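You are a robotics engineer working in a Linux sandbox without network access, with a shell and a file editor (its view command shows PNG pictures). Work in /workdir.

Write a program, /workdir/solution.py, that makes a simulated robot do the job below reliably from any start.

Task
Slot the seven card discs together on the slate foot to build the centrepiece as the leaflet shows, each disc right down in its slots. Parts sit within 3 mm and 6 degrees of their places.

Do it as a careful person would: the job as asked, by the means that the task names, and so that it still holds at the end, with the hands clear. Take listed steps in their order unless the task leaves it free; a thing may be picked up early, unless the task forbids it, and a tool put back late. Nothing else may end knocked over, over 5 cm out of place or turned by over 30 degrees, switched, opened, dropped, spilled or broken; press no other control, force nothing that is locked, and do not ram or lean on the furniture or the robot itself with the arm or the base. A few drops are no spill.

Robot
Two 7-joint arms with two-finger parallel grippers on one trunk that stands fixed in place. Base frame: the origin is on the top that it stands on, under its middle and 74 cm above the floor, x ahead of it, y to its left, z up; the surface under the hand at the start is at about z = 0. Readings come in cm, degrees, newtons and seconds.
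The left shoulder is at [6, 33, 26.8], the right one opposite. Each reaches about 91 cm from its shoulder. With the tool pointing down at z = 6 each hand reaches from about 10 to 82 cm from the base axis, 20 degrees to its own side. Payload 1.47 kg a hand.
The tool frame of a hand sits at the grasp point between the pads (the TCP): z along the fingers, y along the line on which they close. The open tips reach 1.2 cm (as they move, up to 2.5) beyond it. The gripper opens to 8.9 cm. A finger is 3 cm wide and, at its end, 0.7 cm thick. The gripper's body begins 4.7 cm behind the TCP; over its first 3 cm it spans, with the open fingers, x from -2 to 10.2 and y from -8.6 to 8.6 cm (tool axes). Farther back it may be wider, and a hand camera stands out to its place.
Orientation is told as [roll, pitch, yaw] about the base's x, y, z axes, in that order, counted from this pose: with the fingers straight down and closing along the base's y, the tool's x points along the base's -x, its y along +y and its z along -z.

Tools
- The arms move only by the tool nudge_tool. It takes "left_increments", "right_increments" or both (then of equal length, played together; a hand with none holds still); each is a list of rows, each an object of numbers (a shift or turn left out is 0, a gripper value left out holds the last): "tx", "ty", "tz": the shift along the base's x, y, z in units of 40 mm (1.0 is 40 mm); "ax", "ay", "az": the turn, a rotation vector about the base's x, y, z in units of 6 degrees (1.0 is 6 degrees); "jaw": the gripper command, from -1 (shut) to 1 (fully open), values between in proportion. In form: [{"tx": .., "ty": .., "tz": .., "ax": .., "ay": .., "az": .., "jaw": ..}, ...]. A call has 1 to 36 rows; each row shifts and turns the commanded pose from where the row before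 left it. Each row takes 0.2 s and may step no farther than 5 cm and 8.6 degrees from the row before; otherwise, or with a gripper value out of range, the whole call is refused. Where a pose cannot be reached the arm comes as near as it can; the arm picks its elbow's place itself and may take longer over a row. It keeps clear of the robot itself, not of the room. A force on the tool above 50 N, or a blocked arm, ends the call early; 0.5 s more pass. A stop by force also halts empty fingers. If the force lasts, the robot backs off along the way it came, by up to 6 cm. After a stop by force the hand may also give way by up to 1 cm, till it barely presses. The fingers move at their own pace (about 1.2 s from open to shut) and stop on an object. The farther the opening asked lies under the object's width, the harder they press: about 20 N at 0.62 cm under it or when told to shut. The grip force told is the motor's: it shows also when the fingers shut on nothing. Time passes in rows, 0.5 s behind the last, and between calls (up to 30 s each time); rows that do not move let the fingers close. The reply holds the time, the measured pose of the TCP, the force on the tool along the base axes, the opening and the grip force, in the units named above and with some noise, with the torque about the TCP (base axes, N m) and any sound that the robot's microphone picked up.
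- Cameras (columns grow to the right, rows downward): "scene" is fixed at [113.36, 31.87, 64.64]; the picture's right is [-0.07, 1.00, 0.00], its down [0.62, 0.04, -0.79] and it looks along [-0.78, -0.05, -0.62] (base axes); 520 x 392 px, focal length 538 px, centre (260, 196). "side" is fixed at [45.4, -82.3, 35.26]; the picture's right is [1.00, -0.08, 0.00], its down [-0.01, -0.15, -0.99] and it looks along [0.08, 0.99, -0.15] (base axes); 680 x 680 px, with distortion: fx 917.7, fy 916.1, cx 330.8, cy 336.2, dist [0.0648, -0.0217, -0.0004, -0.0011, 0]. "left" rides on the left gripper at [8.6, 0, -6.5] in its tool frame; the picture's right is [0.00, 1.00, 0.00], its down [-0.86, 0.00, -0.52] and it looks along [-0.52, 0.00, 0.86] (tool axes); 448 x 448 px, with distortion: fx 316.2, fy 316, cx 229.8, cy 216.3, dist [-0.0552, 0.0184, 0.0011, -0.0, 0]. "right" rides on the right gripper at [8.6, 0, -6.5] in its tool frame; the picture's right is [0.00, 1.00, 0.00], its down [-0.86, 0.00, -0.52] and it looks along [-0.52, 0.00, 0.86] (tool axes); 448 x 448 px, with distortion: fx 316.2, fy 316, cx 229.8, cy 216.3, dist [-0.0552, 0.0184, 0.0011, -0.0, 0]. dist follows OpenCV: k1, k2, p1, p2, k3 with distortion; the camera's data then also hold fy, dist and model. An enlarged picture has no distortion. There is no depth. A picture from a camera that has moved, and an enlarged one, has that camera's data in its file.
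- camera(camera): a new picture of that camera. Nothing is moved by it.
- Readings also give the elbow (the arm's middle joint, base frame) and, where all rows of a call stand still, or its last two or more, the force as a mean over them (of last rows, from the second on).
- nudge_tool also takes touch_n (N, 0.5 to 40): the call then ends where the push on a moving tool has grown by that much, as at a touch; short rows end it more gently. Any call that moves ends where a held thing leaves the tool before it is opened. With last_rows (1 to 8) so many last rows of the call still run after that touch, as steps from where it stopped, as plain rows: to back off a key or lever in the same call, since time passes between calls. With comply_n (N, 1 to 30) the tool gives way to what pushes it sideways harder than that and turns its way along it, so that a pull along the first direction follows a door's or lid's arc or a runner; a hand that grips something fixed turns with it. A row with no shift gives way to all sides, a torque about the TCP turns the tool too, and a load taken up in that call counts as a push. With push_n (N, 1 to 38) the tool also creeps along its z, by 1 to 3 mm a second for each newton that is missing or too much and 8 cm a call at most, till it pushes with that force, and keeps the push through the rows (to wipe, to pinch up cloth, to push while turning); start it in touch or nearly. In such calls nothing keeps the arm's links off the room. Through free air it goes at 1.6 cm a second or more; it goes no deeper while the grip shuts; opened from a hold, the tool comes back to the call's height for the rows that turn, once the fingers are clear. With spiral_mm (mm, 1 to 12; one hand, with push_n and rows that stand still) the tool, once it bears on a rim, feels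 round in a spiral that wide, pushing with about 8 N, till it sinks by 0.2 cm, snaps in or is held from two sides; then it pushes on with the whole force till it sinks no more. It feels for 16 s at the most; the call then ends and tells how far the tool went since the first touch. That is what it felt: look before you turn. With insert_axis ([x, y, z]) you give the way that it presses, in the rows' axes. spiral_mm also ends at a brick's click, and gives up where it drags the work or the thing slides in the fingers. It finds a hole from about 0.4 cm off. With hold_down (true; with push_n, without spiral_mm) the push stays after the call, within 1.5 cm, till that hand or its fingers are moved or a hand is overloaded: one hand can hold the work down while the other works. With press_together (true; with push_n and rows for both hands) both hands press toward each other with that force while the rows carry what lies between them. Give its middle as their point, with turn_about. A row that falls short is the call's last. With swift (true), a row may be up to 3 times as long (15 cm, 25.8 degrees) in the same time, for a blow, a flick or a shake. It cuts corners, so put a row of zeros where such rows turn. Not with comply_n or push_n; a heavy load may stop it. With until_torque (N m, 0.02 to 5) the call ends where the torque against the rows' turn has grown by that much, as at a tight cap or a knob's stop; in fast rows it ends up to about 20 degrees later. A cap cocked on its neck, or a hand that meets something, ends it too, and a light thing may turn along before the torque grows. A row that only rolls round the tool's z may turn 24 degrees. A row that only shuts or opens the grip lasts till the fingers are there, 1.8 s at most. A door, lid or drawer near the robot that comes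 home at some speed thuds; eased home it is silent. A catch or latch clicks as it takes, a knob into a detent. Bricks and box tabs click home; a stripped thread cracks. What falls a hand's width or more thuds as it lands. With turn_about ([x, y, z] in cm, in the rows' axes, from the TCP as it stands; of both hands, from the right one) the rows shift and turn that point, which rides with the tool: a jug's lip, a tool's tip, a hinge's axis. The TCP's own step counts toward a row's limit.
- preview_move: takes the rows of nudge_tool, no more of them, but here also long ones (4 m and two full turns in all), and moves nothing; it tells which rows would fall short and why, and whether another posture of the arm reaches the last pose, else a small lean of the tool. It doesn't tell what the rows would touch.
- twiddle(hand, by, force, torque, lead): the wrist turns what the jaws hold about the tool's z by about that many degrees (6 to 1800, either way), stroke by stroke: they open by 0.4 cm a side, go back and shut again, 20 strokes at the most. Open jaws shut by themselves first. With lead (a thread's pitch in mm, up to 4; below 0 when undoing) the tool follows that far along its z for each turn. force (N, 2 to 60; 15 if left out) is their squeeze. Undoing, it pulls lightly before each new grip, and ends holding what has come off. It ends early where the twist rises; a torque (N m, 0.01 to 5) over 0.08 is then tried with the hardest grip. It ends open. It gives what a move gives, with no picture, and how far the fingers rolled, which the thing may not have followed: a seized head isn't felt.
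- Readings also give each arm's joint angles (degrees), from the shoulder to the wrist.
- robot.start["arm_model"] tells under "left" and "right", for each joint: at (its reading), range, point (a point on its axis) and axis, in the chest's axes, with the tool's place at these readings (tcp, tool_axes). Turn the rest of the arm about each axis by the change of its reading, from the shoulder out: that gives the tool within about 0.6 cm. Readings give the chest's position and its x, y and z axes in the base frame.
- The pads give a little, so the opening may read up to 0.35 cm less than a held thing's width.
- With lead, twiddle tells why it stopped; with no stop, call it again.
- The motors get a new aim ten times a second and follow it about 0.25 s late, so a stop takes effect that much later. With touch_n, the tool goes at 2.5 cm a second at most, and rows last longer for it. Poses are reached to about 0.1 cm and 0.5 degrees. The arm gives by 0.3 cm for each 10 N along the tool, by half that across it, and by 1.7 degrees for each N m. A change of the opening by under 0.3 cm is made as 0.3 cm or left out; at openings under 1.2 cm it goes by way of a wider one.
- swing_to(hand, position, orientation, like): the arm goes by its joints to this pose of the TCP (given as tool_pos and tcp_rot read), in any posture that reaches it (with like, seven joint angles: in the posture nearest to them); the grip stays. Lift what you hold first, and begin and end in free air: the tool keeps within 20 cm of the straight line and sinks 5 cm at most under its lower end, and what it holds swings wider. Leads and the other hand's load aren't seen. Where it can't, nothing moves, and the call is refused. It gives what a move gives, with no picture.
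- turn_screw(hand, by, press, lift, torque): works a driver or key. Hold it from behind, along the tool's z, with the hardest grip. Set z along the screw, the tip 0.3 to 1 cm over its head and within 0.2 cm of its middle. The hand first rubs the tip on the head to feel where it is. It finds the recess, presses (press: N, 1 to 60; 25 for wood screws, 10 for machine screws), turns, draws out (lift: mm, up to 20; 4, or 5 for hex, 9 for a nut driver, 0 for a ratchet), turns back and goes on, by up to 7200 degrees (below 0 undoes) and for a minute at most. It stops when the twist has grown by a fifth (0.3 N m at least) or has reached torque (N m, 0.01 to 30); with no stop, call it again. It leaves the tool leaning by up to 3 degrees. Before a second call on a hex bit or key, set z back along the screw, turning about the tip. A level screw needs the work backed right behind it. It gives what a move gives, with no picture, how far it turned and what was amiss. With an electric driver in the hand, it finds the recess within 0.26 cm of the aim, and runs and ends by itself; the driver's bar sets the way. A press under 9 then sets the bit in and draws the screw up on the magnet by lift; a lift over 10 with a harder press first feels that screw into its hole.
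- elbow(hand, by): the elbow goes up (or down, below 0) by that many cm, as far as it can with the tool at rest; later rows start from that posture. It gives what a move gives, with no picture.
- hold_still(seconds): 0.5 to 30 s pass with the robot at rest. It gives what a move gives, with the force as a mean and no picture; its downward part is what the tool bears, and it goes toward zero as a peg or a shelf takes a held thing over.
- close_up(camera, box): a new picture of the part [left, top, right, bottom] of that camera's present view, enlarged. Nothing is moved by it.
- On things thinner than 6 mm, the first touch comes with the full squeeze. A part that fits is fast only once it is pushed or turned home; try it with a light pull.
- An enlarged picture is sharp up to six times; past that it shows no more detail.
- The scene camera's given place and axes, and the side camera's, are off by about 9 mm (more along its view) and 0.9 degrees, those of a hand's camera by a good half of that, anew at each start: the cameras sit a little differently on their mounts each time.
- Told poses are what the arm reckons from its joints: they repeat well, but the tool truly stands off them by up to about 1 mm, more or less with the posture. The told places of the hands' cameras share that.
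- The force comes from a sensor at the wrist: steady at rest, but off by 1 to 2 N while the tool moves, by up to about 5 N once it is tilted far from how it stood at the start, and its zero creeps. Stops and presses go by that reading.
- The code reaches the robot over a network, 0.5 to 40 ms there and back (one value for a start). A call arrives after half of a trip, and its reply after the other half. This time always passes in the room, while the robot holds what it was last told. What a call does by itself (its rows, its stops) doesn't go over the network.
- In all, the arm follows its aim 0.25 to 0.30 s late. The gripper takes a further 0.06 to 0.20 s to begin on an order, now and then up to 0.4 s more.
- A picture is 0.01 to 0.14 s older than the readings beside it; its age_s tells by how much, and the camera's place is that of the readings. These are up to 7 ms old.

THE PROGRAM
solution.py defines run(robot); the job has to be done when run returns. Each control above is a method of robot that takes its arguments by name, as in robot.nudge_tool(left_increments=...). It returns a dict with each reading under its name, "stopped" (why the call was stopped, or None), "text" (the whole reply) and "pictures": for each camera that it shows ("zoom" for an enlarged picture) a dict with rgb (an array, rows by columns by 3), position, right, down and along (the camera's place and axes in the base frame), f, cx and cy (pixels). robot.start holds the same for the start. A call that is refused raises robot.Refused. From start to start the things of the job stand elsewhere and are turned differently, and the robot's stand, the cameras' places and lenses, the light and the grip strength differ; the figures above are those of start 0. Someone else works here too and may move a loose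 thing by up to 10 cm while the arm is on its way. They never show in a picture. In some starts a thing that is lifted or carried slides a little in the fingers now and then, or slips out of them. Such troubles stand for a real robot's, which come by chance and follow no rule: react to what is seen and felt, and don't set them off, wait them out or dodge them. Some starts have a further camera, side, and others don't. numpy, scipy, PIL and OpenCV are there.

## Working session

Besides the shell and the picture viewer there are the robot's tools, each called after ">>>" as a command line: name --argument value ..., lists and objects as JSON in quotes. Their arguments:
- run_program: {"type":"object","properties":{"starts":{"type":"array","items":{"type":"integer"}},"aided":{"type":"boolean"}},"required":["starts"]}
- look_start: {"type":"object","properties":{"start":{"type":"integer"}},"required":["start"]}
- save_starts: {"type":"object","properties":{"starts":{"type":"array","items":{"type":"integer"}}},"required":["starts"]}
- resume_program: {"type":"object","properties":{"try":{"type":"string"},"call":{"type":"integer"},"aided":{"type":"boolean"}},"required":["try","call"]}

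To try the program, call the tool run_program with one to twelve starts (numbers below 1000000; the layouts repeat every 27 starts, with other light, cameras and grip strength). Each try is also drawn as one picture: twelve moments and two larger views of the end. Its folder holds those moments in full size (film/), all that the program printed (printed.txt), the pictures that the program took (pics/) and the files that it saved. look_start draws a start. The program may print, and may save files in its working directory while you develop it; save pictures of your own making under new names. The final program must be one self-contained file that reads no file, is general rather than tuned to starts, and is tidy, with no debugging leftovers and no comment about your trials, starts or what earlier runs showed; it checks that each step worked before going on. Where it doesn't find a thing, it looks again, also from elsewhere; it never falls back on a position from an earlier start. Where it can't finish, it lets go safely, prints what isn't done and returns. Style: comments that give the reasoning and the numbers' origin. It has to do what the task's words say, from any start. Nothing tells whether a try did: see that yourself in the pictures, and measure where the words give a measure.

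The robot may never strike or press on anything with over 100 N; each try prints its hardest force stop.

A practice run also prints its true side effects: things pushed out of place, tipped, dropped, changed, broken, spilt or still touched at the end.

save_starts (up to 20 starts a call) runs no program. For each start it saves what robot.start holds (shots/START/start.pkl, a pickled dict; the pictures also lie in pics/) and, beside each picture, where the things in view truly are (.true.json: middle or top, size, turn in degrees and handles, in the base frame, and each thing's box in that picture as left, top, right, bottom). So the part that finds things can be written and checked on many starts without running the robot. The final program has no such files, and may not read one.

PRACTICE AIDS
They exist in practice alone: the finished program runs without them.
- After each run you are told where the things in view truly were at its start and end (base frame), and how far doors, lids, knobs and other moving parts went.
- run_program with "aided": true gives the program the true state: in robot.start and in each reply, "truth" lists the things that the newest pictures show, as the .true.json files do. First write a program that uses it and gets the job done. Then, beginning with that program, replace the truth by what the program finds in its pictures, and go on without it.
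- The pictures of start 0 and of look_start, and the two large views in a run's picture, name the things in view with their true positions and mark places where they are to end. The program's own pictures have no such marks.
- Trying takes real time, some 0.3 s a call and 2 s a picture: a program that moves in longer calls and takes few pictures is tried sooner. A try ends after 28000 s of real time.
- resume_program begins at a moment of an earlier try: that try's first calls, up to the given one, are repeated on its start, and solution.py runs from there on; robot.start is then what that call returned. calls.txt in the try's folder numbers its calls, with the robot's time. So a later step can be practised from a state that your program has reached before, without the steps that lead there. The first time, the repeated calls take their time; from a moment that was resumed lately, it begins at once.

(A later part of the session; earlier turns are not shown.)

```bash
cd /workdir; cat src/f_body.py src/g_find.py
```

```text
# ---------------------------------------------------------------- moving and looking

FULL_OPENING = 8.9
GAP = 1.8                       # the jaws' opening round a disc: room for 7 mm of error each side
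# One nearly shut finger from the hand camera's side (tool y, z), a little too large; it hides things.
FINGER = Plate([(-0.05, 2.5), (-0.05, -4.5), (3.8, -4.5), (2.4, -1.0), (1.6, -0.8), (1.6, 1.3), (0.8, 1.3), (0.8, 2.5)],
               3.4, 2.0)


def other(hand):
    return HANDS[hand == HANDS[0]]


class Body:
    """The robot: its readings, its moves and its cameras."""

    def __init__(self, robot, things):
        self.robot, self.things, self.readings = robot, things, dict(robot.start)
        self.arms = {hand: Arm(robot.start["arm_model"][hand], robot.start["chest position"]) for hand in HANDS}
        self.lenses = {name: View(picture) for name, picture in robot.start["pictures"].items()}
        self.mounts = {hand: inv(self.tool(hand)) @ self.lenses[hand].camera for hand in HANDS}
        self.camera_errors = {}     # from a hand camera's told pose to its true one, once measured
        self.first_places = [self.tool(hand)[:2, 3] for hand in HANDS]
        self.floor = LEAFLET_TOP    # the hands stay above the tallest thing until all are found

    def call(self, control, **arguments):
        reply = getattr(self.robot, control)(**arguments)
        self.readings.update(reply)
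        return reply

    def tool(self, hand):
        T = pose(*self.readings[hand + "_tool_pos"])
        T[:3, :3] = Rotation.from_euler("xyz", self.readings[hand + "_tcp_rot"], degrees=True).as_matrix()
        return T @ DOWN

    def joints(self, hand):
        return np.array(self.readings[hand + "_joint angles"], float)

    def opening(self, hand):
        return self.readings[hand + "_gripper_width"]

    def spheres(self, hand, last_link=7):
        arm = self.arms[hand]
        return np.c_[arm.centres(self.joints(hand))[0], arm.radii][arm.link <= last_link]

    # Straight moves, close to the work

    def move(self, hand, T, step=2.5, rest=0, **options):
        """Go straight to T; returns why the move was stopped, if it was."""
        here = self.tool(hand)
        shift, turning = T[:3, 3] - here[:3, 3], rotvec(T @ inv(here))
        count = max(1, math.ceil(np.linalg.norm(shift) / step), math.ceil(np.linalg.norm(turning) / 6))
        row = dict(zip(("tx", "ty", "tz", "ax", "ay", "az"), (np.r_[shift / 4, turning / 6] / count).tolist()))
        rows = [row] * count + [{"tx": 0.0}] * rest
        return self.call("nudge_tool", **{hand + "_increments": rows}, **options)["stopped"]

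    def lift(self, hand, rise, **options):
        return self.move(hand, pose(z=rise) @ self.tool(hand), **options)

    def settle(self, hand, T, point):
        """Bring a point of the tool to where it is at T, as closely as the joints' friction lets it."""
        for _ in range(4):
            here = self.tool(hand)
            miss = carry(T, point) - carry(here, point)
            askew = np.linalg.norm(rotvec(T @ inv(here))) > 0.4
            if np.linalg.norm(miss[:2]) < 0.05 and abs(miss[2]) < 0.12 and not askew:
                break
            # A joint that comes unstuck overshoots, so a small miss is only made up in part.
            self.move(hand, T if askew or np.linalg.norm(miss) > 0.2 else pose(*0.6 * miss) @ here, rest=2)
        return np.linalg.norm(carry(T, point) - carry(self.tool(hand), point))

    def jaws(self, hand, opening):
        self.call("nudge_tool", **{hand + "_increments": [{"jaw": 2 * opening / FULL_OPENING - 1}]})

    # Swings, through free air

    def planner(self, hand, alone=False):
        """alone: as if the other arm, apart from its column, had already made room."""
        known = [thing for thing in self.things if thing.T is not None]
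        # Walls cannot stand where the arms have been, nor where a hand is meant to work.
        spots = [(arm.shoulder[:2], 13) for arm in self.arms.values()] + [(xy, 8) for xy in self.first_places]
        spots += [(c[:2], 0 if isinstance(thing, Leaflet) else 12) for thing in known for c in thing.corners()]
        ring = turn(2, np.arange(0, 360, 30))[:, :2, 0]
        area = ConvexHull(np.vstack([xy + radius * ring for xy, radius in spots])).equations
        spheres = np.vstack([TRUNK_BALLS, self.spheres(other(hand), 1 if alone else 7)])
        return Planner(self.arms[hand], [box for thing in known for box in thing.boxes()], spheres, area, self.floor)

    def swing(self, hand, goal):
        """Go to a posture by a clear way; the way is planned anew wherever the arm did otherwise."""
        arm, refused, way = self.arms[hand], [], []
        for _ in range(14):
            way = way or self.planner(hand).way(self.joints(hand), goal, refused)
            q = way.pop(0)
            T = arm.tool(q)
            orientation = Rotation.from_matrix((T @ DOWN)[:3, :3]).as_euler("xyz", degrees=True)
            try:
                stopped = self.call("swing_to", hand=hand, position=T[:3, 3].tolist(),
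                                    orientation=orientation.tolist(), like=q.tolist())["stopped"]
            except self.robot.Refused:
                refused, way = refused + [q], []
                if sum(np.array_equal(q, goal) for q in refused) > 2:
                    break
                continue
            if stopped:
                raise Trouble(f"the {hand} arm was stopped on its way: {stopped}")
            if not way:
                return
            if np.abs(self.joints(hand) - q).max() > 8:
                way = []
        raise NoWay(f"the {hand} arm found no way")

    def make_room(self, hand, postures):
        """Move the other arm aside if it is close to any of these postures."""
        idle, arm = self.arms[other(hand)], self.arms[hand]
        used, radii = arm.centres(postures).reshape(-1, 3), np.tile(arm.radii, len(postures))
        movable = idle.link >= 2

        def crowding(q):
            gaps = (cdist(idle.centres(q)[0, movable], used) - radii).min(1) - idle.radii[movable]
            wanted = np.where(idle.link[movable] > 2, 10, 5)
            return np.max(np.maximum(wanted - gaps, 0) ** 2 / 2 + 20 * np.maximum(2.5 - gaps, 0))

        now = self.joints(other(hand))
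        if crowding(now) < 3:
            return
        # Resting postures, with the hand high and pointing down.  While the upper arm stands about upright,
        # joints 1 and 3 can turn against each other, which swings the shoulder's bulge out of the way.
        rests = np.array([(idle.mirror * bearing - twisted, back, twisted, 85 - back, 0, 95, 0)
                          for bearing in range(-105, 106, 15) for back in (-5, -20) for twisted in range(-90, 91, 30)], float)
        rests = rests[np.all((rests > idle.low + 10) & (rests < idle.high - 10), axis=1)]
        costs = (self.planner(other(hand)).risk(rests) + [crowding(q) for q in rests]
                 + np.abs(rests[:, 2]) / 45 + np.abs(rests - now)[:, :6].max(1) / 60)
        if costs.min() < crowding(now):
            self.swing(other(hand), rests[np.argmin(costs)])

    def go(self, hand, posture, then=()):
        """Swing to a posture, with room for the postures that are to follow it."""
        self.make_room(hand, np.vstack([np.linspace(self.joints(hand), posture, 6), *then]))
        self.swing(hand, posture)

    def visit(self, choices, near=None):
        """Go to the handiest of several (penalty, hand, pose); returns that hand."""
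        planners, options = {hand: self.planner(hand, alone=True) for hand in HANDS}, []
        for penalty, hand, T in sorted(choices, key=lambda choice: choice[0]):
            if len(options) >= 3 and penalty > options[2][0]:
                break
            cost, q = planners[hand].posture(T, self.joints(hand) if near is None else near)
            if cost < np.inf:
                options = sorted(options + [(penalty + cost, hand, q)], key=lambda option: option[0])
        for _, hand, q in options[:3]:
            try:
                self.go(hand, q)
                return hand
            except NoWay:
                pass
        raise NoWay("no hand can get to a place to look from")

    # Pictures

    def look(self, camera, points=None, still=False):
        """A picture of the present view, enlarged to just take in these points."""
        lens, box = self.lenses[camera], None
        if camera in HANDS:
            if not still:
                self.call("hold_still", seconds=0.5)        # the arm trails its aim, the picture the readings
            lens.camera = self.tool(camera) @ self.mounts[camera]
        if points is not None:
            pixels = lens.project(points)
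            low, high = np.clip([pixels.min(0) - 10, pixels.max(0) + 10], 0, lens.size)
            if np.all(high - low > 20) and np.all(high - low < 0.9 * lens.size):
                box = [*np.floor(low).astype(int).tolist(), *np.ceil(high).astype(int).tolist()]
        if box:
            view = View(self.robot.close_up(camera=camera, box=box)["pictures"]["zoom"])
        else:
            view = View(self.robot.camera(camera=camera)["pictures"][camera])
        if camera in HANDS:
            view.camera = view.camera @ self.camera_errors.get(camera, np.eye(4))
            view.in_front = [(FINGER, self.tool(camera) @ pose(y=side * self.opening(camera) / 2, yaw=side * 90))
                             for side in (-1, 1)]
        return view

    def glance(self, camera):
        standing = [self.spheres(hand) for hand in HANDS if hand != camera] + [self.spheres(hand, 4) for hand in HANDS]
        return Glance(self.look(camera), np.vstack([TRUNK_BALLS, *standing]))


# ---------------------------------------------------------------- finding things by their colours

# Each material's ln(red / green), ln(green / blue) and ln(green), less those of the teal table top
# in the same picture, and their scatter; measured over many cameras and lights.
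PAINTS = {"table": ((0.04, 0.00, 0.0), (0.05, 0.035, 0.4)),
          "wood": ((0.49, 0.29, 0.0), (0.08, 0.10, 0.25)),
          "slate": ((0.27, -0.03, -0.35), (0.04, 0.03, 0.22)),
          "brass": ((0.48, 0.75, -0.7), (0.08, 0.18, 0.5)),
          "paper": ((0.31, 0.06, 0.4), (0.05, 0.04, 0.3)),
          "pink": ((0.60, 0.09, -0.1), (0.05, 0.05, 0.3)),
          "grey": ((0.32, 0.06, 0.25), (0.05, 0.06, 0.3)),
          "green": ((0.05, 0.30, 0.1), (0.05, 0.06, 0.3)),
          "gold": ((0.45, 0.58, 0.2), (0.06, 0.08, 0.3))}
CARDS = ("pink", "grey", "green", "gold")


def tint(rgb):
    red, green, blue = np.moveaxis(np.log(np.asarray(rgb, np.float32) + 4), -1, 0)
    return np.stack([red - green, green - blue, green], axis=-1)


def unlikeness(tints, paint):
    middle, scatter = PAINTS[paint]
    return np.sum(((tints - middle) / scatter) ** 2, axis=-1)


def table_tint(tints):
    """The tint of the table: that of the most teal fifth of the pixels that are not nearly black."""
    tints = tints[tints[:, 2] >= min(3.5, np.median(tints[:, 2]))]
    redness = tints[:, 0] - 0.6 * tints[:, 1]
    # The limits are the table's under the strongest colour casts, in case little of it shows.
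    return np.clip(np.median(tints[redness <= np.percentile(redness, 20)], 0), (-0.45, -0.22, 4.0), (-0.17, 0.06, 5.2))


class Glance:
    """A whole picture, sorted by material, with the robot blanked out."""

    def __init__(self, view, spheres):
        self.view = view
        self.open = np.zeros(view.rgb.shape[:2], np.uint8)
        self.open[1:-1, 1:-1] = 1
        depths = carry(inv(view.camera), spheres[:, :3])[:, 2]
        for pixel, depth, radius in zip(view.project(spheres[:, :3]), depths, spheres[:, 3]):
            if depth > radius + 1:
                cv2.circle(self.open, np.rint(pixel).astype(int), round(view.f * radius / depth), 0, -1)
        for plate, T in view.in_front:
            outline = cv2.convexHull(np.rint(view.project(carry(T, plate.points))).astype(np.int32))
            cv2.fillConvexPoly(self.open, outline, 0)
        tints = tint(cv2.GaussianBlur(view.rgb, (0, 0), 0.8))
        self.balance = table_tint(tints[self.open > 0] if self.open.any() else tints[0])
        like = {paint: 1 / (1 + (unlikeness(tints - self.balance, paint) / 9) ** 3) for paint in PAINTS}
        table, wood = like["table"], like["wood"]
        card = np.max([like[paint] for paint in CARDS], 0)
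        dark = np.clip(3 * (cv2.blur(tints[..., 2], (61, 61)) - tints[..., 2]), 0, 1) * (1 - table)
        # The brown floor passes for wood or brass, but lies outside the table's outline.
        self.bare = cv2.erode((table > 0.7).astype(np.uint8) * self.open, np.ones((5, 5)))
        top = np.zeros_like(self.bare)
        if self.bare.any():
            cv2.fillConvexPoly(top, cv2.convexHull(cv2.findNonZero(self.bare)), 1)
        top = cv2.dilate(top, np.ones((9, 9)))
        # What each kind of spot gains or loses by what is seen there.  Bare table round a thing
        # proves little by itself, so it gains little.
        gains = {"table": 1.3 * table - 0.8,
                 "board": top * np.maximum(2 * wood, 0.9 * card) - table - 0.6,
                 "card": 1.2 * np.maximum(card, wood) - table - 0.5,
                 "slate": 2 * top * np.maximum(like["slate"], like["brass"] / 2) - table - 0.7,
                 "brass": 3 * top * cv2.dilate(like["brass"], np.ones((5, 5))) - table - 1,
                 "paper": 1.5 * like["paper"] * (1 - dark) - 2 * table - 0.6,
                 "print": 3 * dark - 2 * table - 1}
        self.gains = {kind: (gain * self.open).astype(np.float32) for kind, gain in gains.items()}

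    def score(self, spots, places):
        """How well a thing's spots fit this picture, for each of the places (x, y, yaw)."""
        view, total = self.view, np.zeros(len(places), np.float32)
        eye, axes = view.camera[:3, 3], view.camera[:3, :3].astype(np.float32)
        turns = turn(2, places[:, 2]).astype(np.float32)
        away = (np.c_[places[:, :2], 0 * places[:, 0]] - eye).astype(np.float32)
        away_own = np.einsum("nji,nj->ni", turns, away)
        origin, to_camera = away @ axes, np.einsum("ji,njk->nik", axes, turns)
        for kind, point, normal in spots:
            q = origin + to_camera @ point
            pixels = (view.centre + view.f * q[:, :2] / np.maximum(q[:, 2:], 1e-3)).clip(0, view.size - 1).astype(int)
            facing = -(away_own + point) @ normal / np.maximum(q[:, 2], 1e-3)
            total += self.gains[kind][pixels[:, 1], pixels[:, 0]] * np.clip(4 * facing - 0.3, 0, 1)
        # A near picture counts for more than a far one.
        return total / len(spots) * np.minimum(view.f / np.linalg.norm(away, axis=1) / 6, 2)


def spots_of(thing):
    """Sample spots on and round a thing: (kind, point, the side from which it shows)."""
    up, spots = (0, 0, 1), []
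    ring = turn(2, np.arange(15, 360, 30))[:, :, 0]
    if isinstance(thing, Leaflet):
        def panel(foot, x, s):
            slope = np.array([0, LEAFLET_RIDGE - foot, LEAFLET_TOP])
            return (x, foot, 0) + s * unit(slope), (0, np.sign(foot) * slope[2], abs(slope[1]))

        spots += [("paper", *panel(LEAFLET_FRONT, x, s)) for x in (-20, -7, 7, 20) for s in (1, 13.5, 28.5)]
        spots += [("paper", *panel(LEAFLET_FRONT, x, 6.3)) for x in (-9, 4.5, 19.5)]
        spots += [("paper", *panel(LEAFLET_BACK, x, s)) for x in (-20, 0, 20) for s in (4, 25)]
        # The dark round plan at the lower right, and the foot drawn at the upper left.
        spots += [("print", *panel(LEAFLET_FRONT, 12.5 + 3.5 * x, 6.3 + 3.5 * s)) for x, s, _ in ring[::2]]
        spots += [("print", *panel(LEAFLET_FRONT, x, 18)) for x in (-17, -13)]
        spots += [("table", (x, LEAFLET_FRONT - 2, 0), (0, -1, 0.6)) for x in range(-20, 21, 8)]
        spots += [("table", (x, y, 0), (x, 0, 12)) for x in (-23.5, 23.5) for y in (-8, -2, 6)]
        spots += [("table", (x, LEAFLET_BACK + 2.5, 0), (0, 1, 0.3)) for x in (-16, 0, 16)]
    elif isinstance(thing, Rack):
        end = thing.length / 2
        spots += [("board", (x, y, RACK_TOP), up) for x in (-2.9, 0, 2.9) for y in np.linspace(0.7 - end, end - 0.7, 7)]
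        spots += [("table", (x, y, 0), (x, 0, 2)) for x in (-5, 5) for y in np.linspace(1 - end, end - 1, 5)]
        spots += [("table", (x, side * (end + 1.8), 0), (0, side, 0.6)) for x in (-2.5, 0, 2.5) for side in (-1, 1)]
    else:
        spots += [("slate", (5.2 * x, 5.2 * y, FOOT_TOP), (x, y, 1 if thing.discs() else 4)) for x, y, _ in ring]
        spots += [("table", (7.6 * x, 7.6 * y, 0), (x, y, 1)) for x, y, _ in ring]
        if len(thing.discs()) < 3:
            spots += [("brass", (x, y, FOOT_TOP + 1.5), up) for x in (-2.7, 0, 2.7) for y in PAIR]
    for disc, x, side in itertools.product(thing.discs(), (-2.2, 2.2), (-1, 1)):
        spots.append(("card", carry(disc.place, (x, 0, 1.2)), side * disc.place[:3, 1]))
    return [(kind, np.float32(point), np.float32(unit(np.array(side, float)))) for kind, point, side in spots]


def likeliest(thing, glances, places, count=1, middle=None):
    """The best (score, pose) of a thing among the places (x, y, yaw), each polished, none close to another.

    Of places that no picture shows, those nearest to `middle` come first.
    """
    spots = spots_of(thing)

    def scores(some):
        total = sum(glance.score(spots, some) for glance in glances)
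        return total if middle is None else total - np.hypot(*(some[:, :2] - middle).T) / 2000

    found, rough = [], scores(places)
    while len(found) < count and len(places):
        starts = places[np.argsort(-rough)[:5]]
        for step in (1.0, 0.5):
            starts = (starts[:, None] + np.array(list(itertools.product((-1, 0, 1), repeat=3))) * (step, step, 5 * step)).reshape(-1, 3)
            fine = scores(starts)
            starts = starts[np.argsort(-fine)[:5]]
        found.append((fine.max(), pose(*starts[0, :2], 0, starts[0, 2])))
        far = np.hypot(*(places[:, :2] - starts[0, :2]).T) > 8
        places, rough = places[far], rough[far]
    return sorted(found, key=lambda entry: -entry[0])


def places_in(low, high, step, yaws):
    return np.stack(np.meshgrid(np.arange(low[0], high[0], step), np.arange(low[1], high[1], step), yaws), -1).reshape(-1, 3)
```

```bash
cd /workdir; cat src/h_job.py dev/tail.py dev/mk.sh
```

```text
# ---------------------------------------------------------------- measuring things

def viewpoint(target, yaw, height, back=0.0, aside=0.0):
    """An upright tool pose over a target, drawn back to its camera's side."""
    return pose(*target, yaw) @ pose(-back, aside, height) @ DOWN


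def around(T, margin):
    """The corners of a box round the disc at T."""
    return carry(T, np.array(list(itertools.product((-1, 1), repeat=3))) * (np.array([RADIUS, 0, RADIUS]) + margin))


def locate(thing, T, views, spread, others=()):
    """Fit a thing's place on the table (x, y, z, yaw) to pictures, from T on; returns it and its support."""
    fit = Fit(views, lambda x: thing.laid_out(T @ pose(*x)), spread, others).search().search(0.25).refine()
    debug("locate " + thing.name, fit, T @ pose(*fit.x))
    return T @ pose(*fit.x), min(fit.support(view=k) for k in range(len(views)))


def detail(thing, part, views, spread, others=()):
    """Fit one of a thing's parts by itself, free in all six ways; returns its pose and support."""
    rest = thing.laid_out(parts=[p for p in thing.parts if p is not part]) + list(others)
    T = thing.T @ part.place
    fit = Fit(views, lambda x: [(part.plate, T @ twist(x))], spread, rest).refine((7, 5, 4, 3, 2, 2))
    debug("detail", fit, T @ twist(fit.x), fit.x)
    return T @ twist(fit.x), min(fit.support(view=k) for k in range(len(views)))


def face_tint(view, thing, disc):
    """The middling tint of a disc's face, from the spots on its upper part that nothing hides."""
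    eye = view.camera[:3, 3]
    T = thing.T @ disc.place
    side = np.sign(carry(inv(T), eye)[1]) * (THICK / 2 + 0.02)
    points = carry(T, [(x, side, z) for x in np.linspace(-2.8, 2.8, 15) for z in np.linspace(-1, 2, 7)
                       if 1.7 < math.hypot(x, z) < 3.0 and (z < 1.5 or abs(x) < 1.5)])
    points = points[view.inside(view.project(points))]
    for plate, where in thing.laid_out() + view.in_front:
        points = points[~plate.hides(carry(inv(where), eye), carry(inv(where), points))]
    if len(points) < 8 or abs(unit(carry(inv(T), eye))[1]) < 0.15:
        return None
    columns, rows = np.rint(view.project(points)).astype(int).T
    return np.median(tint(view.rgb[rows, columns]), 0)


def slide(view, disc, T, others=()):
    """How a disc that should be at T sits in the fingers, from the hand's own edge-on picture.

    The fingers leave it free only to slide, and its weight slides it straight down.  That
    lengthens the strip of rim in the picture; the strip's sides tell where its plane is.
    """
    def fit_at(T):
        return Fit([view], lambda x: [(disc.plate, T @ pose(y=x[0], yaw=x[1], lean=x[2]))], (0.2, 0.7, 0.7), others)

    fit = fit_at(T).search().refine()
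    T = fit.parts(fit.x)[0][1]
    drops, scores = np.arange(-0.6, 3.1, 0.05), []
    for drop in drops:
        points, normals = view.edges(disc.plate, pose(z=-drop) @ T, others)
        pixels = view.project(carry(pose(z=-drop) @ T, points))
        offsets, weights = view.nearest_edge(pixels, normals, 3)
        hits = (weights > 0.1) * np.exp(-(offsets / 1.8) ** 2)
        # Each row of the picture counts once, for or against; the strip's end counts like 15 rows.
        sides, end = np.abs(normals[:, 0]) > 0.7, pixels[:, 1] < pixels[:, 1].min(initial=np.inf) + 2
        order = np.argsort(pixels[sides, 1])
        rows = np.diff(pixels[sides, 1][order], prepend=pixels[:, 1].min(initial=0) * 0 + (pixels[sides, 1].min() if sides.any() else 0))
        scores.append(np.sum(np.minimum(rows, 8) * (hits[sides][order] - 0.4)) + 15 * np.sum(hits[end & ~sides]) / max(1, np.sum(end & ~sides)))
    drop = drops[np.argmax(scores)]
    fit = fit_at(pose(z=-drop) @ T).refine()
    debug("slide", fit, fit.parts(fit.x)[0][1], np.r_[drop, max(scores)])
    return fit.parts(fit.x)[0][1], drop, fit.support()


# ---------------------------------------------------------------- the job

GRIP_HEIGHT = 2.7               # TCP above a disc's middle: the fingertips, 2.4 on, stay above the discs below
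HOVER = 11.0                    # this far above its place a disc (7 across) clears its neighbours by 4
MEETING = 2 * SLOT_DEPTH        # this far above its seat a disc's rim meets the rims below
LOOKOUT = 38.0                  # TCP height for overviews: above the leaflet with room to spare


def grip(tilt):
    """The tool in the frame of the disc that it holds; the tilt is about the disc's middle, in its plane."""
    return pose(spin=tilt) @ pose(z=GRIP_HEIGHT) @ DOWN


class Job:
    def __init__(self, robot):
        self.tower, self.racks, self.leaflet = Tower(), [Rack(4), Rack(3)], Leaflet()
        self.body = Body(robot, [self.tower, *self.racks, self.leaflet])
        self.glances = []           # whole pictures taken since anything last moved
        self.tints = {}             # each racked disc's tint, less the table's
        self.favourite = None       # the hand that reaches the work best
        self.load = None            # (hand, disc, the disc's pose in the tool's frame)
        self.failed = []            # ways of going about a disc that came to nothing

    # Finding things

    def free_places(self, thing, last=None):
        """Where a thing may stand: near where it last did, or else anywhere in the arms' reach."""
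        turns = {Tower: 15, Rack: 15, Leaflet: 10}[type(thing)]
        if last is not None:
            # Things get moved by up to 10 cm; the rest is for the cameras' errors.
            places = places_in(last[:2, 3] - 18, last[:2, 3] + 18, 1.5, angles(last)[0] + np.arange(-60, 61, turns))
        elif thing is self.leaflet:
            places = places_in((-40, -80), (90, 80), 2.0, np.arange(0, 360, turns))
        else:
            places = places_in((-30, -80), (86, 80), 1.5, np.arange(0, 180, turns))
        for known in self.body.things:
            if known.T is not None and known is not thing:
                places = places[np.hypot(*(places[:, :2] - known.T[:2, 3]).T) > 9]
        return places

    def overlook(self, thing, T):
        """Take a hand's camera to where it sees a place well, the discs of a rack by their faces."""
        body, choices = self.body, []
        for hand, more, back in itertools.product(HANDS, range(0, 360, 30), (4, 12, 22)):
            if thing is self.leaflet:
                penalty, height, back = abs(wrap(more - 90)) / 10, LOOKOUT + 7, back + 10
            else:
                penalty, height = abs(back - 12) / 2, LOOKOUT
                if thing in self.racks:
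                    penalty += (0, 2, 12, 30)[abs(int(wrap(more - 90, 180))) // 30]
            choices.append((penalty, hand, viewpoint(T[:3, 3], angles(T)[0] + more, height, back)))
        hand = body.visit(choices)
        self.glances.append(body.glance(hand))
        return hand

    def confirm(self, thing, hand, T):
        """Whether the thing's edges are there, in an enlarged picture; if so it is placed by them."""
        view = self.body.look(hand, np.vstack([around(where, 2.5) for _, where in thing.laid_out(T)]), still=True)
        starts = (0, -20, 20, -40, 40) if thing is self.tower else (0,)
        for more in starts:
            found, support = locate(thing, T @ pose(yaw=more), [view], (2, 2, 0.3, 12))
            if support > (0.7 if thing is self.tower else 0.45):
                break
        else:
            return False
        thing.T = found
        for disc in thing.discs() if thing in self.racks else ():
            seen = face_tint(view, thing, disc)
            if seen is not None:
                self.tints[disc] = seen - self.glances[-1].balance
        return all(disc in self.tints for disc in thing.discs()) or thing is self.tower

    def find(self, thing):
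        """Look where the pictures so far suggest; a look in vain counts against that place next time."""
        last = thing.T
        for attempt in range(9):
            places = self.free_places(thing, last if attempt < 3 else None)
            known = [t.T[:2, 3] for t in self.body.things if t.T is not None] or [(30, 0)]
            (score, T), (second, _) = likeliest(thing, self.glances, places, 2, np.mean(known, 0))
            print("find", thing.name, attempt, round(score, 2), round(second, 2), T[:2, 3], angles(T)[0])
            if thing is self.leaflet and score > 0.4 and second < 0.7 * score and len(self.glances) > 1:
                thing.T = T
                return True
            try:
                hand = self.overlook(thing, T)
            except NoWay:
                continue
            if thing is not self.leaflet:
                near = places[np.hypot(*(places[:, :2] - T[:2, 3]).T) < 20]
                (score, T), = likeliest(thing, self.glances[-1:], near)
                print("   seen", round(score, 2), T[:2, 3], angles(T)[0])
                if score > 0.15 and self.confirm(thing, hand, T):
                    return True
        return False

    def survey(self):
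        body = self.body
        for hand in HANDS:
            # Straight up first: a hand may start beside the leaflet.
            body.lift(hand, max(LOOKOUT - body.tool(hand)[2, 3], 0.5), touch_n=15)
            body.jaws(hand, GAP)
        self.glances = [body.glance("scene")]
        for thing in (self.tower, *self.racks):
            if not self.find(thing):
                raise Trouble(f"the {thing.name} was not found")
        if not self.find(self.leaflet):
            print("The leaflet was not seen anywhere near the work.")
        body.floor = 0.0
        # The leaflet lists two pink, two grey, two green and one gold: share those out as the tints fit best.
        discs = [disc for rack in self.racks for disc in rack.discs()]
        misfits = np.array([[unlikeness(self.tints[disc], colour) for colour in LEVELS] for disc in discs])
        for i, k in zip(*linear_sum_assignment(misfits)):
            discs[i].colour, discs[i].plate = LEVELS[k], DISC[LEVELS[k]]
            print("disc", LEVELS[k], self.tints[discs[i]], np.sort(misfits[i]).round(1))

        def effort(hand):
            planner = body.planner(hand, alone=True)
            places = [rack.T @ disc.place for rack in self.racks for disc in rack.discs()] + [self.tower.T @ s for s in seats()]
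            return sum(min(60, *(planner.stroke(T @ pose(yaw=flip) @ grip(0), HOVER)[0] for flip in (0, 180))) for T in places)

        self.favourite = min(HANDS, key=effort)

    def calibrate(self, hand):
        """Measure how a hand's camera really sits, from views of the tower."""
        body, tower = self.body, self.tower
        target = (*tower.T[:2, 3], tower.top())
        planner = body.planner(hand, alone=True)
        ahead = min(range(0, 360, 20), key=lambda yaw: sum(
            min(planner.posture(viewpoint(target, yaw + more, 12))[0], 100) for more in (-80, 0, 80)))
        views = []
        # Turning about the tool's axis shows where the camera is; shifting shows how it is turned.
        for more, height, aside in ((-80, 12, 0), (-40, 22, 8), (0, 11, 0), (40, 22, -8), (80, 12, 0)):
            body.visit([(abs(turned) / 4 + up + abs(shift), hand,
                         viewpoint(target, ahead + more + turned, height + up, 0, aside + shift))
                        for turned, up, shift in itertools.product((0, -25, 25, -50, 50), (0, 8), (0, -6, 6))])
            view = body.look(hand, np.vstack([around(T, 1.5) for _, T in tower.laid_out()]))
            T, support = locate(tower, tower.T, [view], (1.5, 1.5, 0.6, 5))
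            if support < 0.55:
                raise Missing(tower)
            fit = Fit([view], lambda x: tower.laid_out(T @ twist(x)), (0.3, 0.3, 0.5, 2, 2, 2)).refine()
            views.append((view.camera, T @ twist(fit.x)))
        level, middle = pose(*tower.T[:2, 3], 0, angles(tower.T)[0]), pose(z=tower.top() - 2)

        def misses(x):
            """x: the tower's pose as this arm reckons it, and the camera's error."""
            found = [inv(level @ middle @ twist(x[:6])) @ camera @ twist(x[6:]) @ inv(camera) @ seen @ middle
                     for camera, seen in views]
            # A degree counts as a mm.  Upright views cannot tell the camera's height from the table's, which is 0.
            return np.r_[np.ravel([[*D[:3, 3], *(rotvec(D) / 10)] for D in found]), x[2], x[3:5] / 50, x[6:] / 100]

        solution = least_squares(misses, np.zeros(12))
        print("calibration", hand, solution.x, np.abs(solution.fun).max(), solution.fun.std())
        if np.abs(solution.fun).max() > 0.15:
            raise Missing(tower)
        body.camera_errors[hand] = twist(solution.x[6:])
        tower.T = level @ pose(*solution.x[:3], solution.x[5])

    # One disc

    def choose(self, colour, seat):
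        """The handiest disc of a colour, hand and grip: (hand, rack, disc, flip, tilt)."""
        options = []
        for hand in HANDS:
            planner = self.body.planner(hand, alone=True)
            for tilt in (0, -10, 10, -20, 20):
                placing = min(planner.stroke(self.tower.T @ seat @ pose(yaw=flip) @ grip(tilt), HOVER)[0] for flip in (0, 180))
                extra = placing + abs(tilt) / 2 + 12 * (hand != self.favourite)
                for rack in self.racks:
                    for disc, flip in itertools.product(rack.discs(), (0, 180)):
                        if disc.colour == colour and extra < np.inf:
                            way = hand, rack, disc, flip, tilt
                            cost = planner.stroke(rack.T @ disc.place @ pose(yaw=flip) @ grip(tilt), HOVER)[0]
                            options.append((cost + extra + 40 * self.failed.count(way), way))
        cost, way = min(options, key=lambda option: option[0], default=(np.inf, None))
        if cost == np.inf:
            raise Trouble(f"no {colour} disc is within reach")
        print("choose", round(cost, 1), way[0], way[1].name, way[3:])
        return way

    def hover(self, hand, low):
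        """Swing to above a working pose."""
        planner = self.body.planner(hand, alone=True)
        cost, q = planner.stroke(low, HOVER)
        if cost == np.inf:
            raise NoWay(f"the {hand} arm cannot work there")
        self.body.go(hand, q, then=[planner.posture(low, q, fingers=False)[1]])

    def look_across(self, hand, T, near=None):
        """A picture of the face of the disc at T."""
        self.body.visit([(abs(abs(more) - 90) / 10 + abs(6 - back) + up, hand,
                          viewpoint(T[:3, 3], angles(T)[0] + more, GRIP_HEIGHT + HOVER + up, back))
                         for more, back, up in itertools.product((-130, -90, -50, 50, 90, 130), (0, 6, 12), (0, 8))], near)
        return self.body.look(hand, around(T, 2.0))

    def descend(self, hand, T, point):
        """Go down to T with a light touch, where nothing should be in the way."""
        stopped = self.body.move(hand, T, touch_n=5)
        if stopped:
            raise Trouble(f"the {hand} hand touched something on its way down")
        miss = self.body.settle(hand, T, point)
        print("descend", round(miss, 3), self.body.joints(hand).round())
        if miss > 0.25:
            raise NoWay(f"the {hand} arm falls short")

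    def pick(self, hand, rack, disc, flip, tilt):
        body, middle = self.body, (0, 0, GRIP_HEIGHT)

        def tool_at(T):
            yaw, spin, _ = angles(T @ pose(yaw=flip))
            return pose(*T[:3, 3], yaw, spin) @ grip(tilt)

        # From the side the disc shows where it stands along its groove and how it is spun.
        near = body.planner(hand, alone=True).stroke(tool_at(rack.T @ disc.place), HOVER)[1]
        views = [self.look_across(hand, rack.T @ disc.place, near)]
        found, support = locate(rack, rack.T, views, (1.2, 1.2, 0.2, 4))
        if support < 0.35:
            raise Missing(rack)
        rack.T = found
        T, support = detail(rack, disc, views, (0.2, 0.1, 0.1, 0.5, 3, 1))
        if support < 0.65:
            raise Missing(rack)
        # Edge-on, with the fingertips 1.3 above the rims, it shows where the fingers have to go.
        self.hover(hand, tool_at(T))
        self.descend(hand, pose(z=4.5) @ tool_at(T), middle)
        views.append(body.look(hand, around(T, 1.0)))
        fit = Fit(views, lambda x: [(disc.plate, T @ twist(x))], (0.15, 0.15, 0.1, 1, 2, 1),
                  rack.laid_out(parts=[part for part in rack.parts if part is not disc])).refine((8, 6, 4, 3, 2, 2))
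        T = T @ twist(fit.x)
        debug("both", fit, T, fit.x)
        if min(fit.support(view=0), fit.support(view=1)) < 0.55:
            raise Missing(rack)
        self.descend(hand, tool_at(T), middle)
        body.jaws(hand, 0)
        if abs(body.opening(hand) - THICK) > 0.12:
            raise Trouble("the fingers did not close on the disc")
        self.load = hand, disc, inv(body.tool(hand)) @ T @ pose(yaw=flip)
        rack.parts.remove(disc)
        body.lift(hand, 2, touch_n=15)
        body.lift(hand, HOVER - 2)

    def aim(self, seat, spread):
        """From a picture of the tower and the held disc: the tool's pose that seats the disc."""
        body, tower, (hand, disc, held) = self.body, self.tower, self.load
        bearers = [part for part in tower.parts if part.place[2, 3] < seat[2, 3] - 1][-2:]
        T = body.tool(hand) @ held
        in_view = [around(tower.T @ part.place, 0.3)[1::2] for part in bearers] + [carry(body.tool(hand), [(3.1, 0, 7), (2.5, 0, 2)])]
        view = body.look(hand, np.vstack(in_view))
        if body.opening(hand) < THICK / 2:
            raise Trouble("the disc has slipped out of the fingers")
        T, drop, support = slide(view, disc, body.tool(hand) @ held)
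        if support < 0.5:
            raise Trouble("the disc in the fingers is not seen")
        # A slide that small is within what the picture can tell.
        T = T if abs(drop) > 0.25 else pose(z=drop) @ T
        self.load = hand, disc, inv(body.tool(hand)) @ T
        found, support = locate(tower, tower.T, [view], (spread, spread, 0.05, 3 * spread), [(disc.plate, T)])
        if support < 0.55:
            raise Missing(tower)
        tower.T, mouths = found, []
        for part in bearers:
            along = carry(inv(part.place), seat[:3, 3])[0]
            bearer, _ = detail(tower, part, [view], (0.08, 0.08, 0.03, 1.5, 0.5, 0.5), [(disc.plate, T)])
            mouths.append(carry(inv(tower.T @ seat) @ bearer, (along, 0, root(along) + 0.4)))
        print("mouths", np.ravel(mouths), "held", (inv(self.load[2]))[:3, 3], np.round(angles(self.load[2] @ DOWN), 2))
        return tower.T @ seat @ pose(*np.mean(mouths, 0)[:2]) @ inv(self.load[2])

    def place(self, seat):
        body, tower, (hand, disc, held) = self.body, self.tower, self.load
        planner = body.planner(hand, alone=True)
        flip = min((0, 180), key=lambda flip: planner.stroke(tower.T @ seat @ pose(yaw=flip) @ inv(held), HOVER)[0])
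        seat = seat @ pose(yaw=flip)
        self.hover(hand, tower.T @ seat @ inv(held))
        goal = self.aim(seat, 1.0)
        slots = carry(self.load[2], (0, 0, -2.5))
        body.move(hand, pose(z=MEETING + 0.7) @ goal, touch_n=4)
        for attempt in range(5):
            goal = self.aim(seat, 0.25)
            height = body.tool(hand)[2, 3] - goal[2, 3]
            if height < 0.3:
                break
            if attempt:
                height += 0.5
            print("settle", body.settle(hand, pose(z=height) @ goal, slots), height)
            stopped = body.move(hand, pose(z=-0.35) @ goal, touch_n=4 + attempt)
            print("insert", bool(stopped), carry(body.tool(hand), slots) - carry(goal, slots), body.readings[hand + "_ft_force"], body.readings[hand + "_moment"])
            if body.tool(hand)[2, 3] - goal[2, 3] < 0.2 and (stopped or body.readings[hand + "_ft_force"][2] > 1.5):
                break
        else:
            raise Trouble("the disc does not go down in its slots")
        body.jaws(hand, GAP)
        self.load = None
        body.lift(hand, HOVER)
        tower.parts.append(Part(disc.plate, seat, disc.colour))
        views = [self.look_across(hand, tower.T @ seat)]
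        found, support = locate(tower, tower.T, views, (0.4, 0.4, 0.05, 1.5))
        if support < 0.55:
            raise Missing(tower)
        tower.T = found
        T, support = detail(tower, tower.parts[-1], views, (0.1, 0.05, 0.2, 1, 2, 1))
        print("CHECK", (inv(tower.T @ seat) @ T)[:3, 3], rotvec(inv(tower.T @ seat) @ T), support)

    def build(self):
        body = self.body
        self.survey()
        for colour, seat in zip(LEVELS, seats()):
            print("=====", colour)
            count = len(self.tower.parts)
            for attempt in range(4):
                way = None
                try:
                    if self.load is None:
                        way = self.choose(colour, seat)
                        if way[0] not in body.camera_errors:
                            self.calibrate(way[0])
                        self.pick(*way)
                    self.place(seat)
                except Trouble as trouble:
                    print("TROUBLE", trouble, body.readings["time"])
                    for hand in HANDS:
                        if body.tool(hand)[2, 3] < 28:
                            body.lift(hand, 28 - body.tool(hand)[2, 3])
                    if "slipped" in str(trouble):
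                        body.look("scene")
                        raise
                    if isinstance(trouble, Missing):
                        self.glances = [body.glance("scene")]
                        if not self.find(trouble.thing):
                            raise
                    else:
                        self.failed.append(way)
                if len(self.tower.parts) > count:
                    break
            else:
                raise Trouble("gave up")
        print("DONE")


def run(robot):
    Job(robot).build()


# ---- development only
import pickle, traceback, os
np.set_printoptions(precision=3, suppress=True, linewidth=170)
SHOTS = []
def draw(view,parts,others=(),scale=1.5):
    im=cv2.resize(view.rgb[:,:,::-1],None,fx=scale,fy=scale,interpolation=cv2.INTER_CUBIC)
    for i,(plate,T) in enumerate(parts):
        pts,n=view.edges(plate,T,[*parts[:i],*parts[i+1:],*others])
        px=view.project(carry(T,pts)); o,w=view.nearest_edge(px,n,2)
        for p,oo,ww in zip(px,o,w):
            cv2.circle(im,tuple(np.rint(((p+0.5)*scale-0.5)*8).astype(int)),7,(0,255,0) if ww>0.1 and abs(oo)<1.3 else (0,0,255),-1,cv2.LINE_AA,3)
    return im
def debug(tag, fit, T, more=""):
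    n=len(SHOTS); SHOTS.append(tag)
    print(f"[{n}]", tag, T[:3, 3], np.round(angles(T), 2), "support", [round(float(fit.support(view=k)), 2) for k in range(len(fit.views))], len(fit.weights), more)
    if os.environ.get('DRAW'):
        im=np.hstack([cv2.resize(draw(v, fit.parts(fit.x), fit.others),(672,672)) for v in fit.views])
        cv2.putText(im,f"{n} {tag}",(5,22),0,0.8,(0,255,255),2)
        cv2.imwrite(f"/workdir/view/dbg_{n:03d}.jpg", im)
class Recorder:
    def __init__(s, robot):
        s.robot, s.start, s.Refused, s.log = robot, robot.start, robot.Refused, []
    def __getattr__(s, name):
        def call(**k):
            try:
                r = getattr(s.robot, name)(**k)
            except s.Refused as e:
                s.log.append((name, k, str(e))); print("   REFUSED", name, e); raise
            q = dict(r); q['pictures'] = {c: {a: b for a, b in p.items() if a != 'rgb'} for c, p in r.get('pictures', {}).items()}
            s.log.append((name, k, q))
            if name == 'swing_to':
                d = np.array(r[k['hand'] + '_joint angles']) - k['like']
                if np.abs(d).max() > 4: print("   swing off", len(s.log), np.round(k['like']), d.round())
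            return r
        return call
_run = run
def run(robot):
    rec = Recorder(robot)
    try:
        _run(rec)
    except Exception:
        print(traceback.format_exc())
    finally:
        st = dict(robot.start); st['pictures'] = {c: {a: b for a, b in p.items() if a != 'rgb'} for c, p in st['pictures'].items()}
        pickle.dump((st, rec.log), open('log.pkl', 'wb'))
        print("calls", len(rec.log))
cd /workdir; cat src/*.py dev/tail.py > solution.py && python3 -c "import solution"
```

```bash
cd /workdir; ls runs runs/010_start3; cat dev/slips.py dev/replay.py dev/rp.py dev/mont.py; for s in 3 7 1; do echo == $s; python3 dev/slips.py 010_start$s | tail -60; done
```

```text
runs:
003_start3
004_start3
005_start3
006_start3
007_start3
008_start3
009_start3
010_start1
010_start3
010_start7

runs/010_start3:
calls.txt
film
film.png
log.pkl
pics
printed.txt
solution.py
import sys; sys.path.insert(0,'/workdir/dev')
exec(open('/workdir/src/a_head.py').read()); import pickle,glob
np.set_printoptions(precision=2,suppress=True,linewidth=170)
for run in sys.argv[1:]:
    st,L=pickle.load(open(glob.glob(f'/workdir/runs/{run}*')[0]+'/log.pkl','rb')); R=dict(st)
    for i,(n,k,r) in enumerate(L):
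        if isinstance(r,str): continue
        R.update(r)
        if n in('close_up','camera') and 'truth' in r:
            for h in HANDS:
                if R[h+'_gripper_width']<0.5:
                    T=pose(*R[h+'_tool_pos']); T[:3,:3]=Rotation.from_euler('xyz',R[h+'_tcp_rot'],degrees=True).as_matrix(); T=T@DOWN
                    tr=r['truth']['things'] if isinstance(r['truth'],dict) else r['truth']
                    for t in tr:
                        if t['name']=='slotted disc' and 'centre' in t and np.linalg.norm(carry(inv(T),t['centre'])-[0,0,2.7])<3:
                            print(run,i,R['time'],h,carry(inv(T),t['centre'])-[0,0,2.7],'tilt',t.get('tilt'),t.get('foot_top_z'),'tool',R[h+'_tcp_rot'])
"""load(run) -> start, log with pictures put back; Fake(run) replays them in order."""
import pickle,cv2,glob,os
def load(run):
    d=glob.glob(f'/workdir/runs/{run}*')[0]
    st,L=pickle.load(open(d+'/log.pkl','rb'))
    for c,p in st['pictures'].items(): p['rgb']=cv2.imread(f'{d}/pics/000_{c}.png')[:,:,::-1]
    files=iter(sorted((f for f in glob.glob(d+'/pics/*.png') if '/000_' not in f),key=lambda f:int(os.path.basename(f).split('_')[0])))
    for name,k,r in L:
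        if isinstance(r,str): continue
        for c,p in r.get('pictures',{}).items():
            p['file']=next(files); assert p['file'].endswith(c+'.png'); p['rgb']=cv2.imread(p['file'])[:,:,::-1]
    return st,L
class Fake:
    class Refused(Exception): pass
    def __init__(s,run): s.start,s.L=load(run); s.i=0
    def __getattr__(s,name):
        def call(**k):
            if s.i>=len(s.L): raise SystemExit('end of log')
            n,kk,r=s.L[s.i]; s.i+=1
            if n!=name: raise SystemExit(f'diverged at {s.i}: {name} vs {n}')
            if isinstance(r,str): raise s.Refused(r)
            return r
        return call
"""replay a run with the present code: DRAW=1 python3 dev/rp.py 012"""
import glob,sys,os
for f in sorted(glob.glob('/workdir/src/*.py'))+['/workdir/dev/tail.py','/workdir/dev/replay.py']: exec(compile(open(f).read(),f,'exec'))
_run(Fake(sys.argv[1]))
import sys, cv2, numpy as np
def mont(ims, cols, out, scale=1.0):
    ims=[cv2.imread(i) if isinstance(i,str) else i for i in ims]
    ims=[cv2.resize(i,None,fx=scale,fy=scale,interpolation=cv2.INTER_AREA if scale<1 else cv2.INTER_CUBIC) for i in ims]
    h=max(i.shape[0] for i in ims); w=max(i.shape[1] for i in ims)
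    rows=(len(ims)+cols-1)//cols
    M=np.zeros((rows*h,cols*w,3),np.uint8)
    for k,i in enumerate(ims):
        M[k//cols*h:k//cols*h+i.shape[0],k%cols*w:k%cols*w+i.shape[1]]=i
    cv2.imwrite(out,M)
if __name__=='__main__':
    mont(sys.argv[4:],int(sys.argv[2]),sys.argv[1],float(sys.argv[3]))
== 3
010_start3 48 70.4 left [ 0.09 -0.01 -0.16] tilt 0 [13.1, 20.2] tool [0.0, 0.0, 120.2]
010_start3 51 75.9 left [ 0.03  0.03 -0.12] tilt 0 [5.1, 12.1] tool [0.0, 0.0, 120.1]
010_start3 75 110.8 left [0.08 0.   0.12] tilt 1 [13.0, 20.1] tool [0.6, 0.3, 119.7]
010_start3 78 117.1 left [0.04 0.05 0.18] tilt 1 [4.8, 11.8] tool [-0.1, -0.2, 120.5]
010_start3 104 152.6 left [-0.07  0.04 -0.02] tilt 0 [16.8, 23.8] tool [-0.1, 0.2, -150.1]
010_start3 107 157.9 left [ 0.04 -0.   -0.01] tilt 0 [8.7, 15.7] tool [-0.1, 0.1, -150.1]
010_start3 135 195.5 left [ 0.14 -0.    0.5 ] tilt 1 [16.2, 23.4] tool [0.0, -0.1, -150.1]
010_start3 138 201.0 left [0.15 0.02 0.48] tilt 1 [8.1, 15.3] tool [0.0, -0.2, -149.2]
010_start3 143 206.4 left [ 0.17 -0.02  0.53] tilt 1 [6.5, 13.6] tool [0.7, -0.1, -149.2]
010_start3 169 239.5 left [ 0.1  -0.    0.43] tilt 1 [19.9, 26.9] tool [-0.1, -0.2, 120.1]
010_start3 172 244.8 left [0.08 0.04 0.35] tilt 0 [12.1, 19.0] tool [-0.1, 0.4, 120.0]
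010_start3 201 281.1 left [ 0.01 -0.02  0.07] tilt 1 [20.2, 27.2] tool [0.3, 0.0, 119.8]
010_start3 204 286.8 left [0.05 0.02 0.04] tilt 1 [12.0, 19.1] tool [-0.7, 0.0, 120.7]
== 7
010_start7 57 86.8 left [ 0.03 -0.02 -0.01] tilt 0 [13.1, 20.1] tool [0.1, 0.1, -164.2]
010_start7 60 92.1 left [ 0.02  0.03 -0.06] tilt 0 [5.0, 12.0] tool [0.1, 0.1, -164.2]
== 1
010_start1 71 116.8 left [0.08 0.04 0.69] tilt 0 [12.4, 19.4] tool [-0.4, 0.0, -159.7]
010_start1 74 122.1 left [0.09 0.06 0.72] tilt 0 [4.2, 11.2] tool [-0.4, -0.1, -158.7]
010_start1 81 129.8 left [0.13 0.04 0.73] tilt 0 [2.1, 9.1] tool [0.0, 0.0, -159.2]
010_start1 108 167.1 left [ 0.    0.02 -0.04] tilt 0 [13.1, 20.1] tool [-0.3, 0.1, -159.3]
010_start1 111 172.4 left [-0.02  0.02 -0.03] tilt 0 [4.9, 11.9] tool [-0.3, 0.1, -159.3]
010_start1 164 245.0 left [ 0.05  0.01 -0.06] tilt 0 [16.7, 23.8] tool [0.1, -0.2, 110.5]
010_start1 167 250.4 left [ 0.08 -0.   -0.02] tilt 0 [8.6, 15.6] tool [0.0, 0.2, 110.5]
010_start1 234 327.3 right [0.17 0.07 1.95] tilt 0 [14.7, 21.8] tool [-0.3, -0.6, -69.2]
010_start1 237 331.9 right [0.18 0.03 1.92] tilt 1 [8.5, 15.6] tool [-0.4, -0.1, -69.1]
010_start1 240 335.0 right [ 0.12 -0.02  1.95] tilt 0 [6.5, 13.6] tool [-0.3, -0.6, -69.2]
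010_start1 245 339.9 right [ 0.09 -0.01  1.96] tilt 1 [6.5, 13.6] tool [-0.3, -0.1, -69.2]
010_start1 274 392.9 left [0.22 0.03 0.53] tilt 1 [19.5, 26.6] tool [-0.1, -0.2, -159.3]
010_start1 277 398.2 left [0.18 0.05 0.47] tilt 1 [11.5, 18.6] tool [-0.6, -0.3, -158.8]
010_start1 282 403.3 left [ 0.23 -0.01  0.56] tilt 2 [10.5, 17.6] tool [-0.6, 0.2, -158.3]
010_start1 286 407.2 left [0.24 0.06 0.55] tilt 1 [10.5, 17.6] tool [-0.1, -0.1, -158.3]
010_start1 293 414.6 left [0.22 0.09 0.5 ] tilt 1 [10.5, 17.6] tool [-0.6, -0.1, -158.3]
010_start1 300 422.0 left [0.2  0.01 0.5 ] tilt 1 [10.5, 17.6] tool [-0.4, 0.0, -157.8]
010_start1 308 432.8 left [0.19 0.07 0.47] tilt 1 [19.6, 26.7] tool [-0.3, -0.1, -158.3]
010_start1 311 438.1 left [0.16 0.03 0.53] tilt 1 [11.6, 18.7] tool [-0.4, -0.1, -157.8]
010_start1 318 445.6 left [0.26 0.02 0.54] tilt 1 [10.5, 17.6] tool [-0.1, 0.0, -158.3]
010_start1 322 449.3 left [0.23 0.01 0.52] tilt 1 [10.5, 17.6] tool [-0.6, -0.1, -158.3]
010_start1 327 454.4 left [0.23 0.01 0.53] tilt 1 [10.5, 17.6] tool [-0.1, 0.0, -158.3]
010_start1 332 459.5 left [0.23 0.03 0.57] tilt 1 [10.5, 17.6] tool [-0.1, 0.1, -158.3]
010_start1 340 468.6 left [0.2  0.06 0.46] tilt 1 [19.9, 27.0] tool [-0.5, 0.1, -158.3]
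010_start1 343 473.9 left [ 0.17 -0.03  0.94] tilt 1 [11.4, 18.4] tool [0.0, -0.4, -158.3]
010_start1 348 478.9 left [0.25 0.05 0.98] tilt 1 [10.5, 17.6] tool [-0.6, 0.1, -158.3]
010_start1 352 482.5 left [0.17 0.05 0.99] tilt 1 [10.5, 17.6] tool [-0.5, -0.4, -157.8]
010_start1 358 488.5 left [0.18 0.01 0.98] tilt 1 [10.5, 17.6] tool [-0.6, -0.4, -157.8]
010_start1 365 495.9 left [0.17 0.02 0.93] tilt 0 [10.5, 17.5] tool [-0.2, -0.3, -157.8]
010_start1 372 503.5 left [ 0.22 -0.    0.95] tilt 0 [19.5, 26.5] tool [-0.4, -0.3, -158.3]
010_start1 375 508.8 left [0.19 0.05 0.9 ] tilt 1 [11.3, 18.3] tool [-1.1, 0.1, -157.8]
010_start1 382 516.2 left [0.24 0.04 0.99] tilt 1 [10.1, 17.1] tool [-0.5, -0.3, -158.3]
010_start1 388 522.3 left [0.23 0.04 0.89] tilt 1 [10.6, 17.5] tool [-0.6, -0.3, -158.3]
010_start1 392 526.3 left [ 0.19 -0.04  0.99] tilt 0 [10.2, 17.1] tool [-0.1, -0.1, -158.8]
010_start1 398 532.4 left [ 0.18 -0.    0.98] tilt 0 [10.6, 17.5] tool [-0.4, -0.1, -158.3]
```

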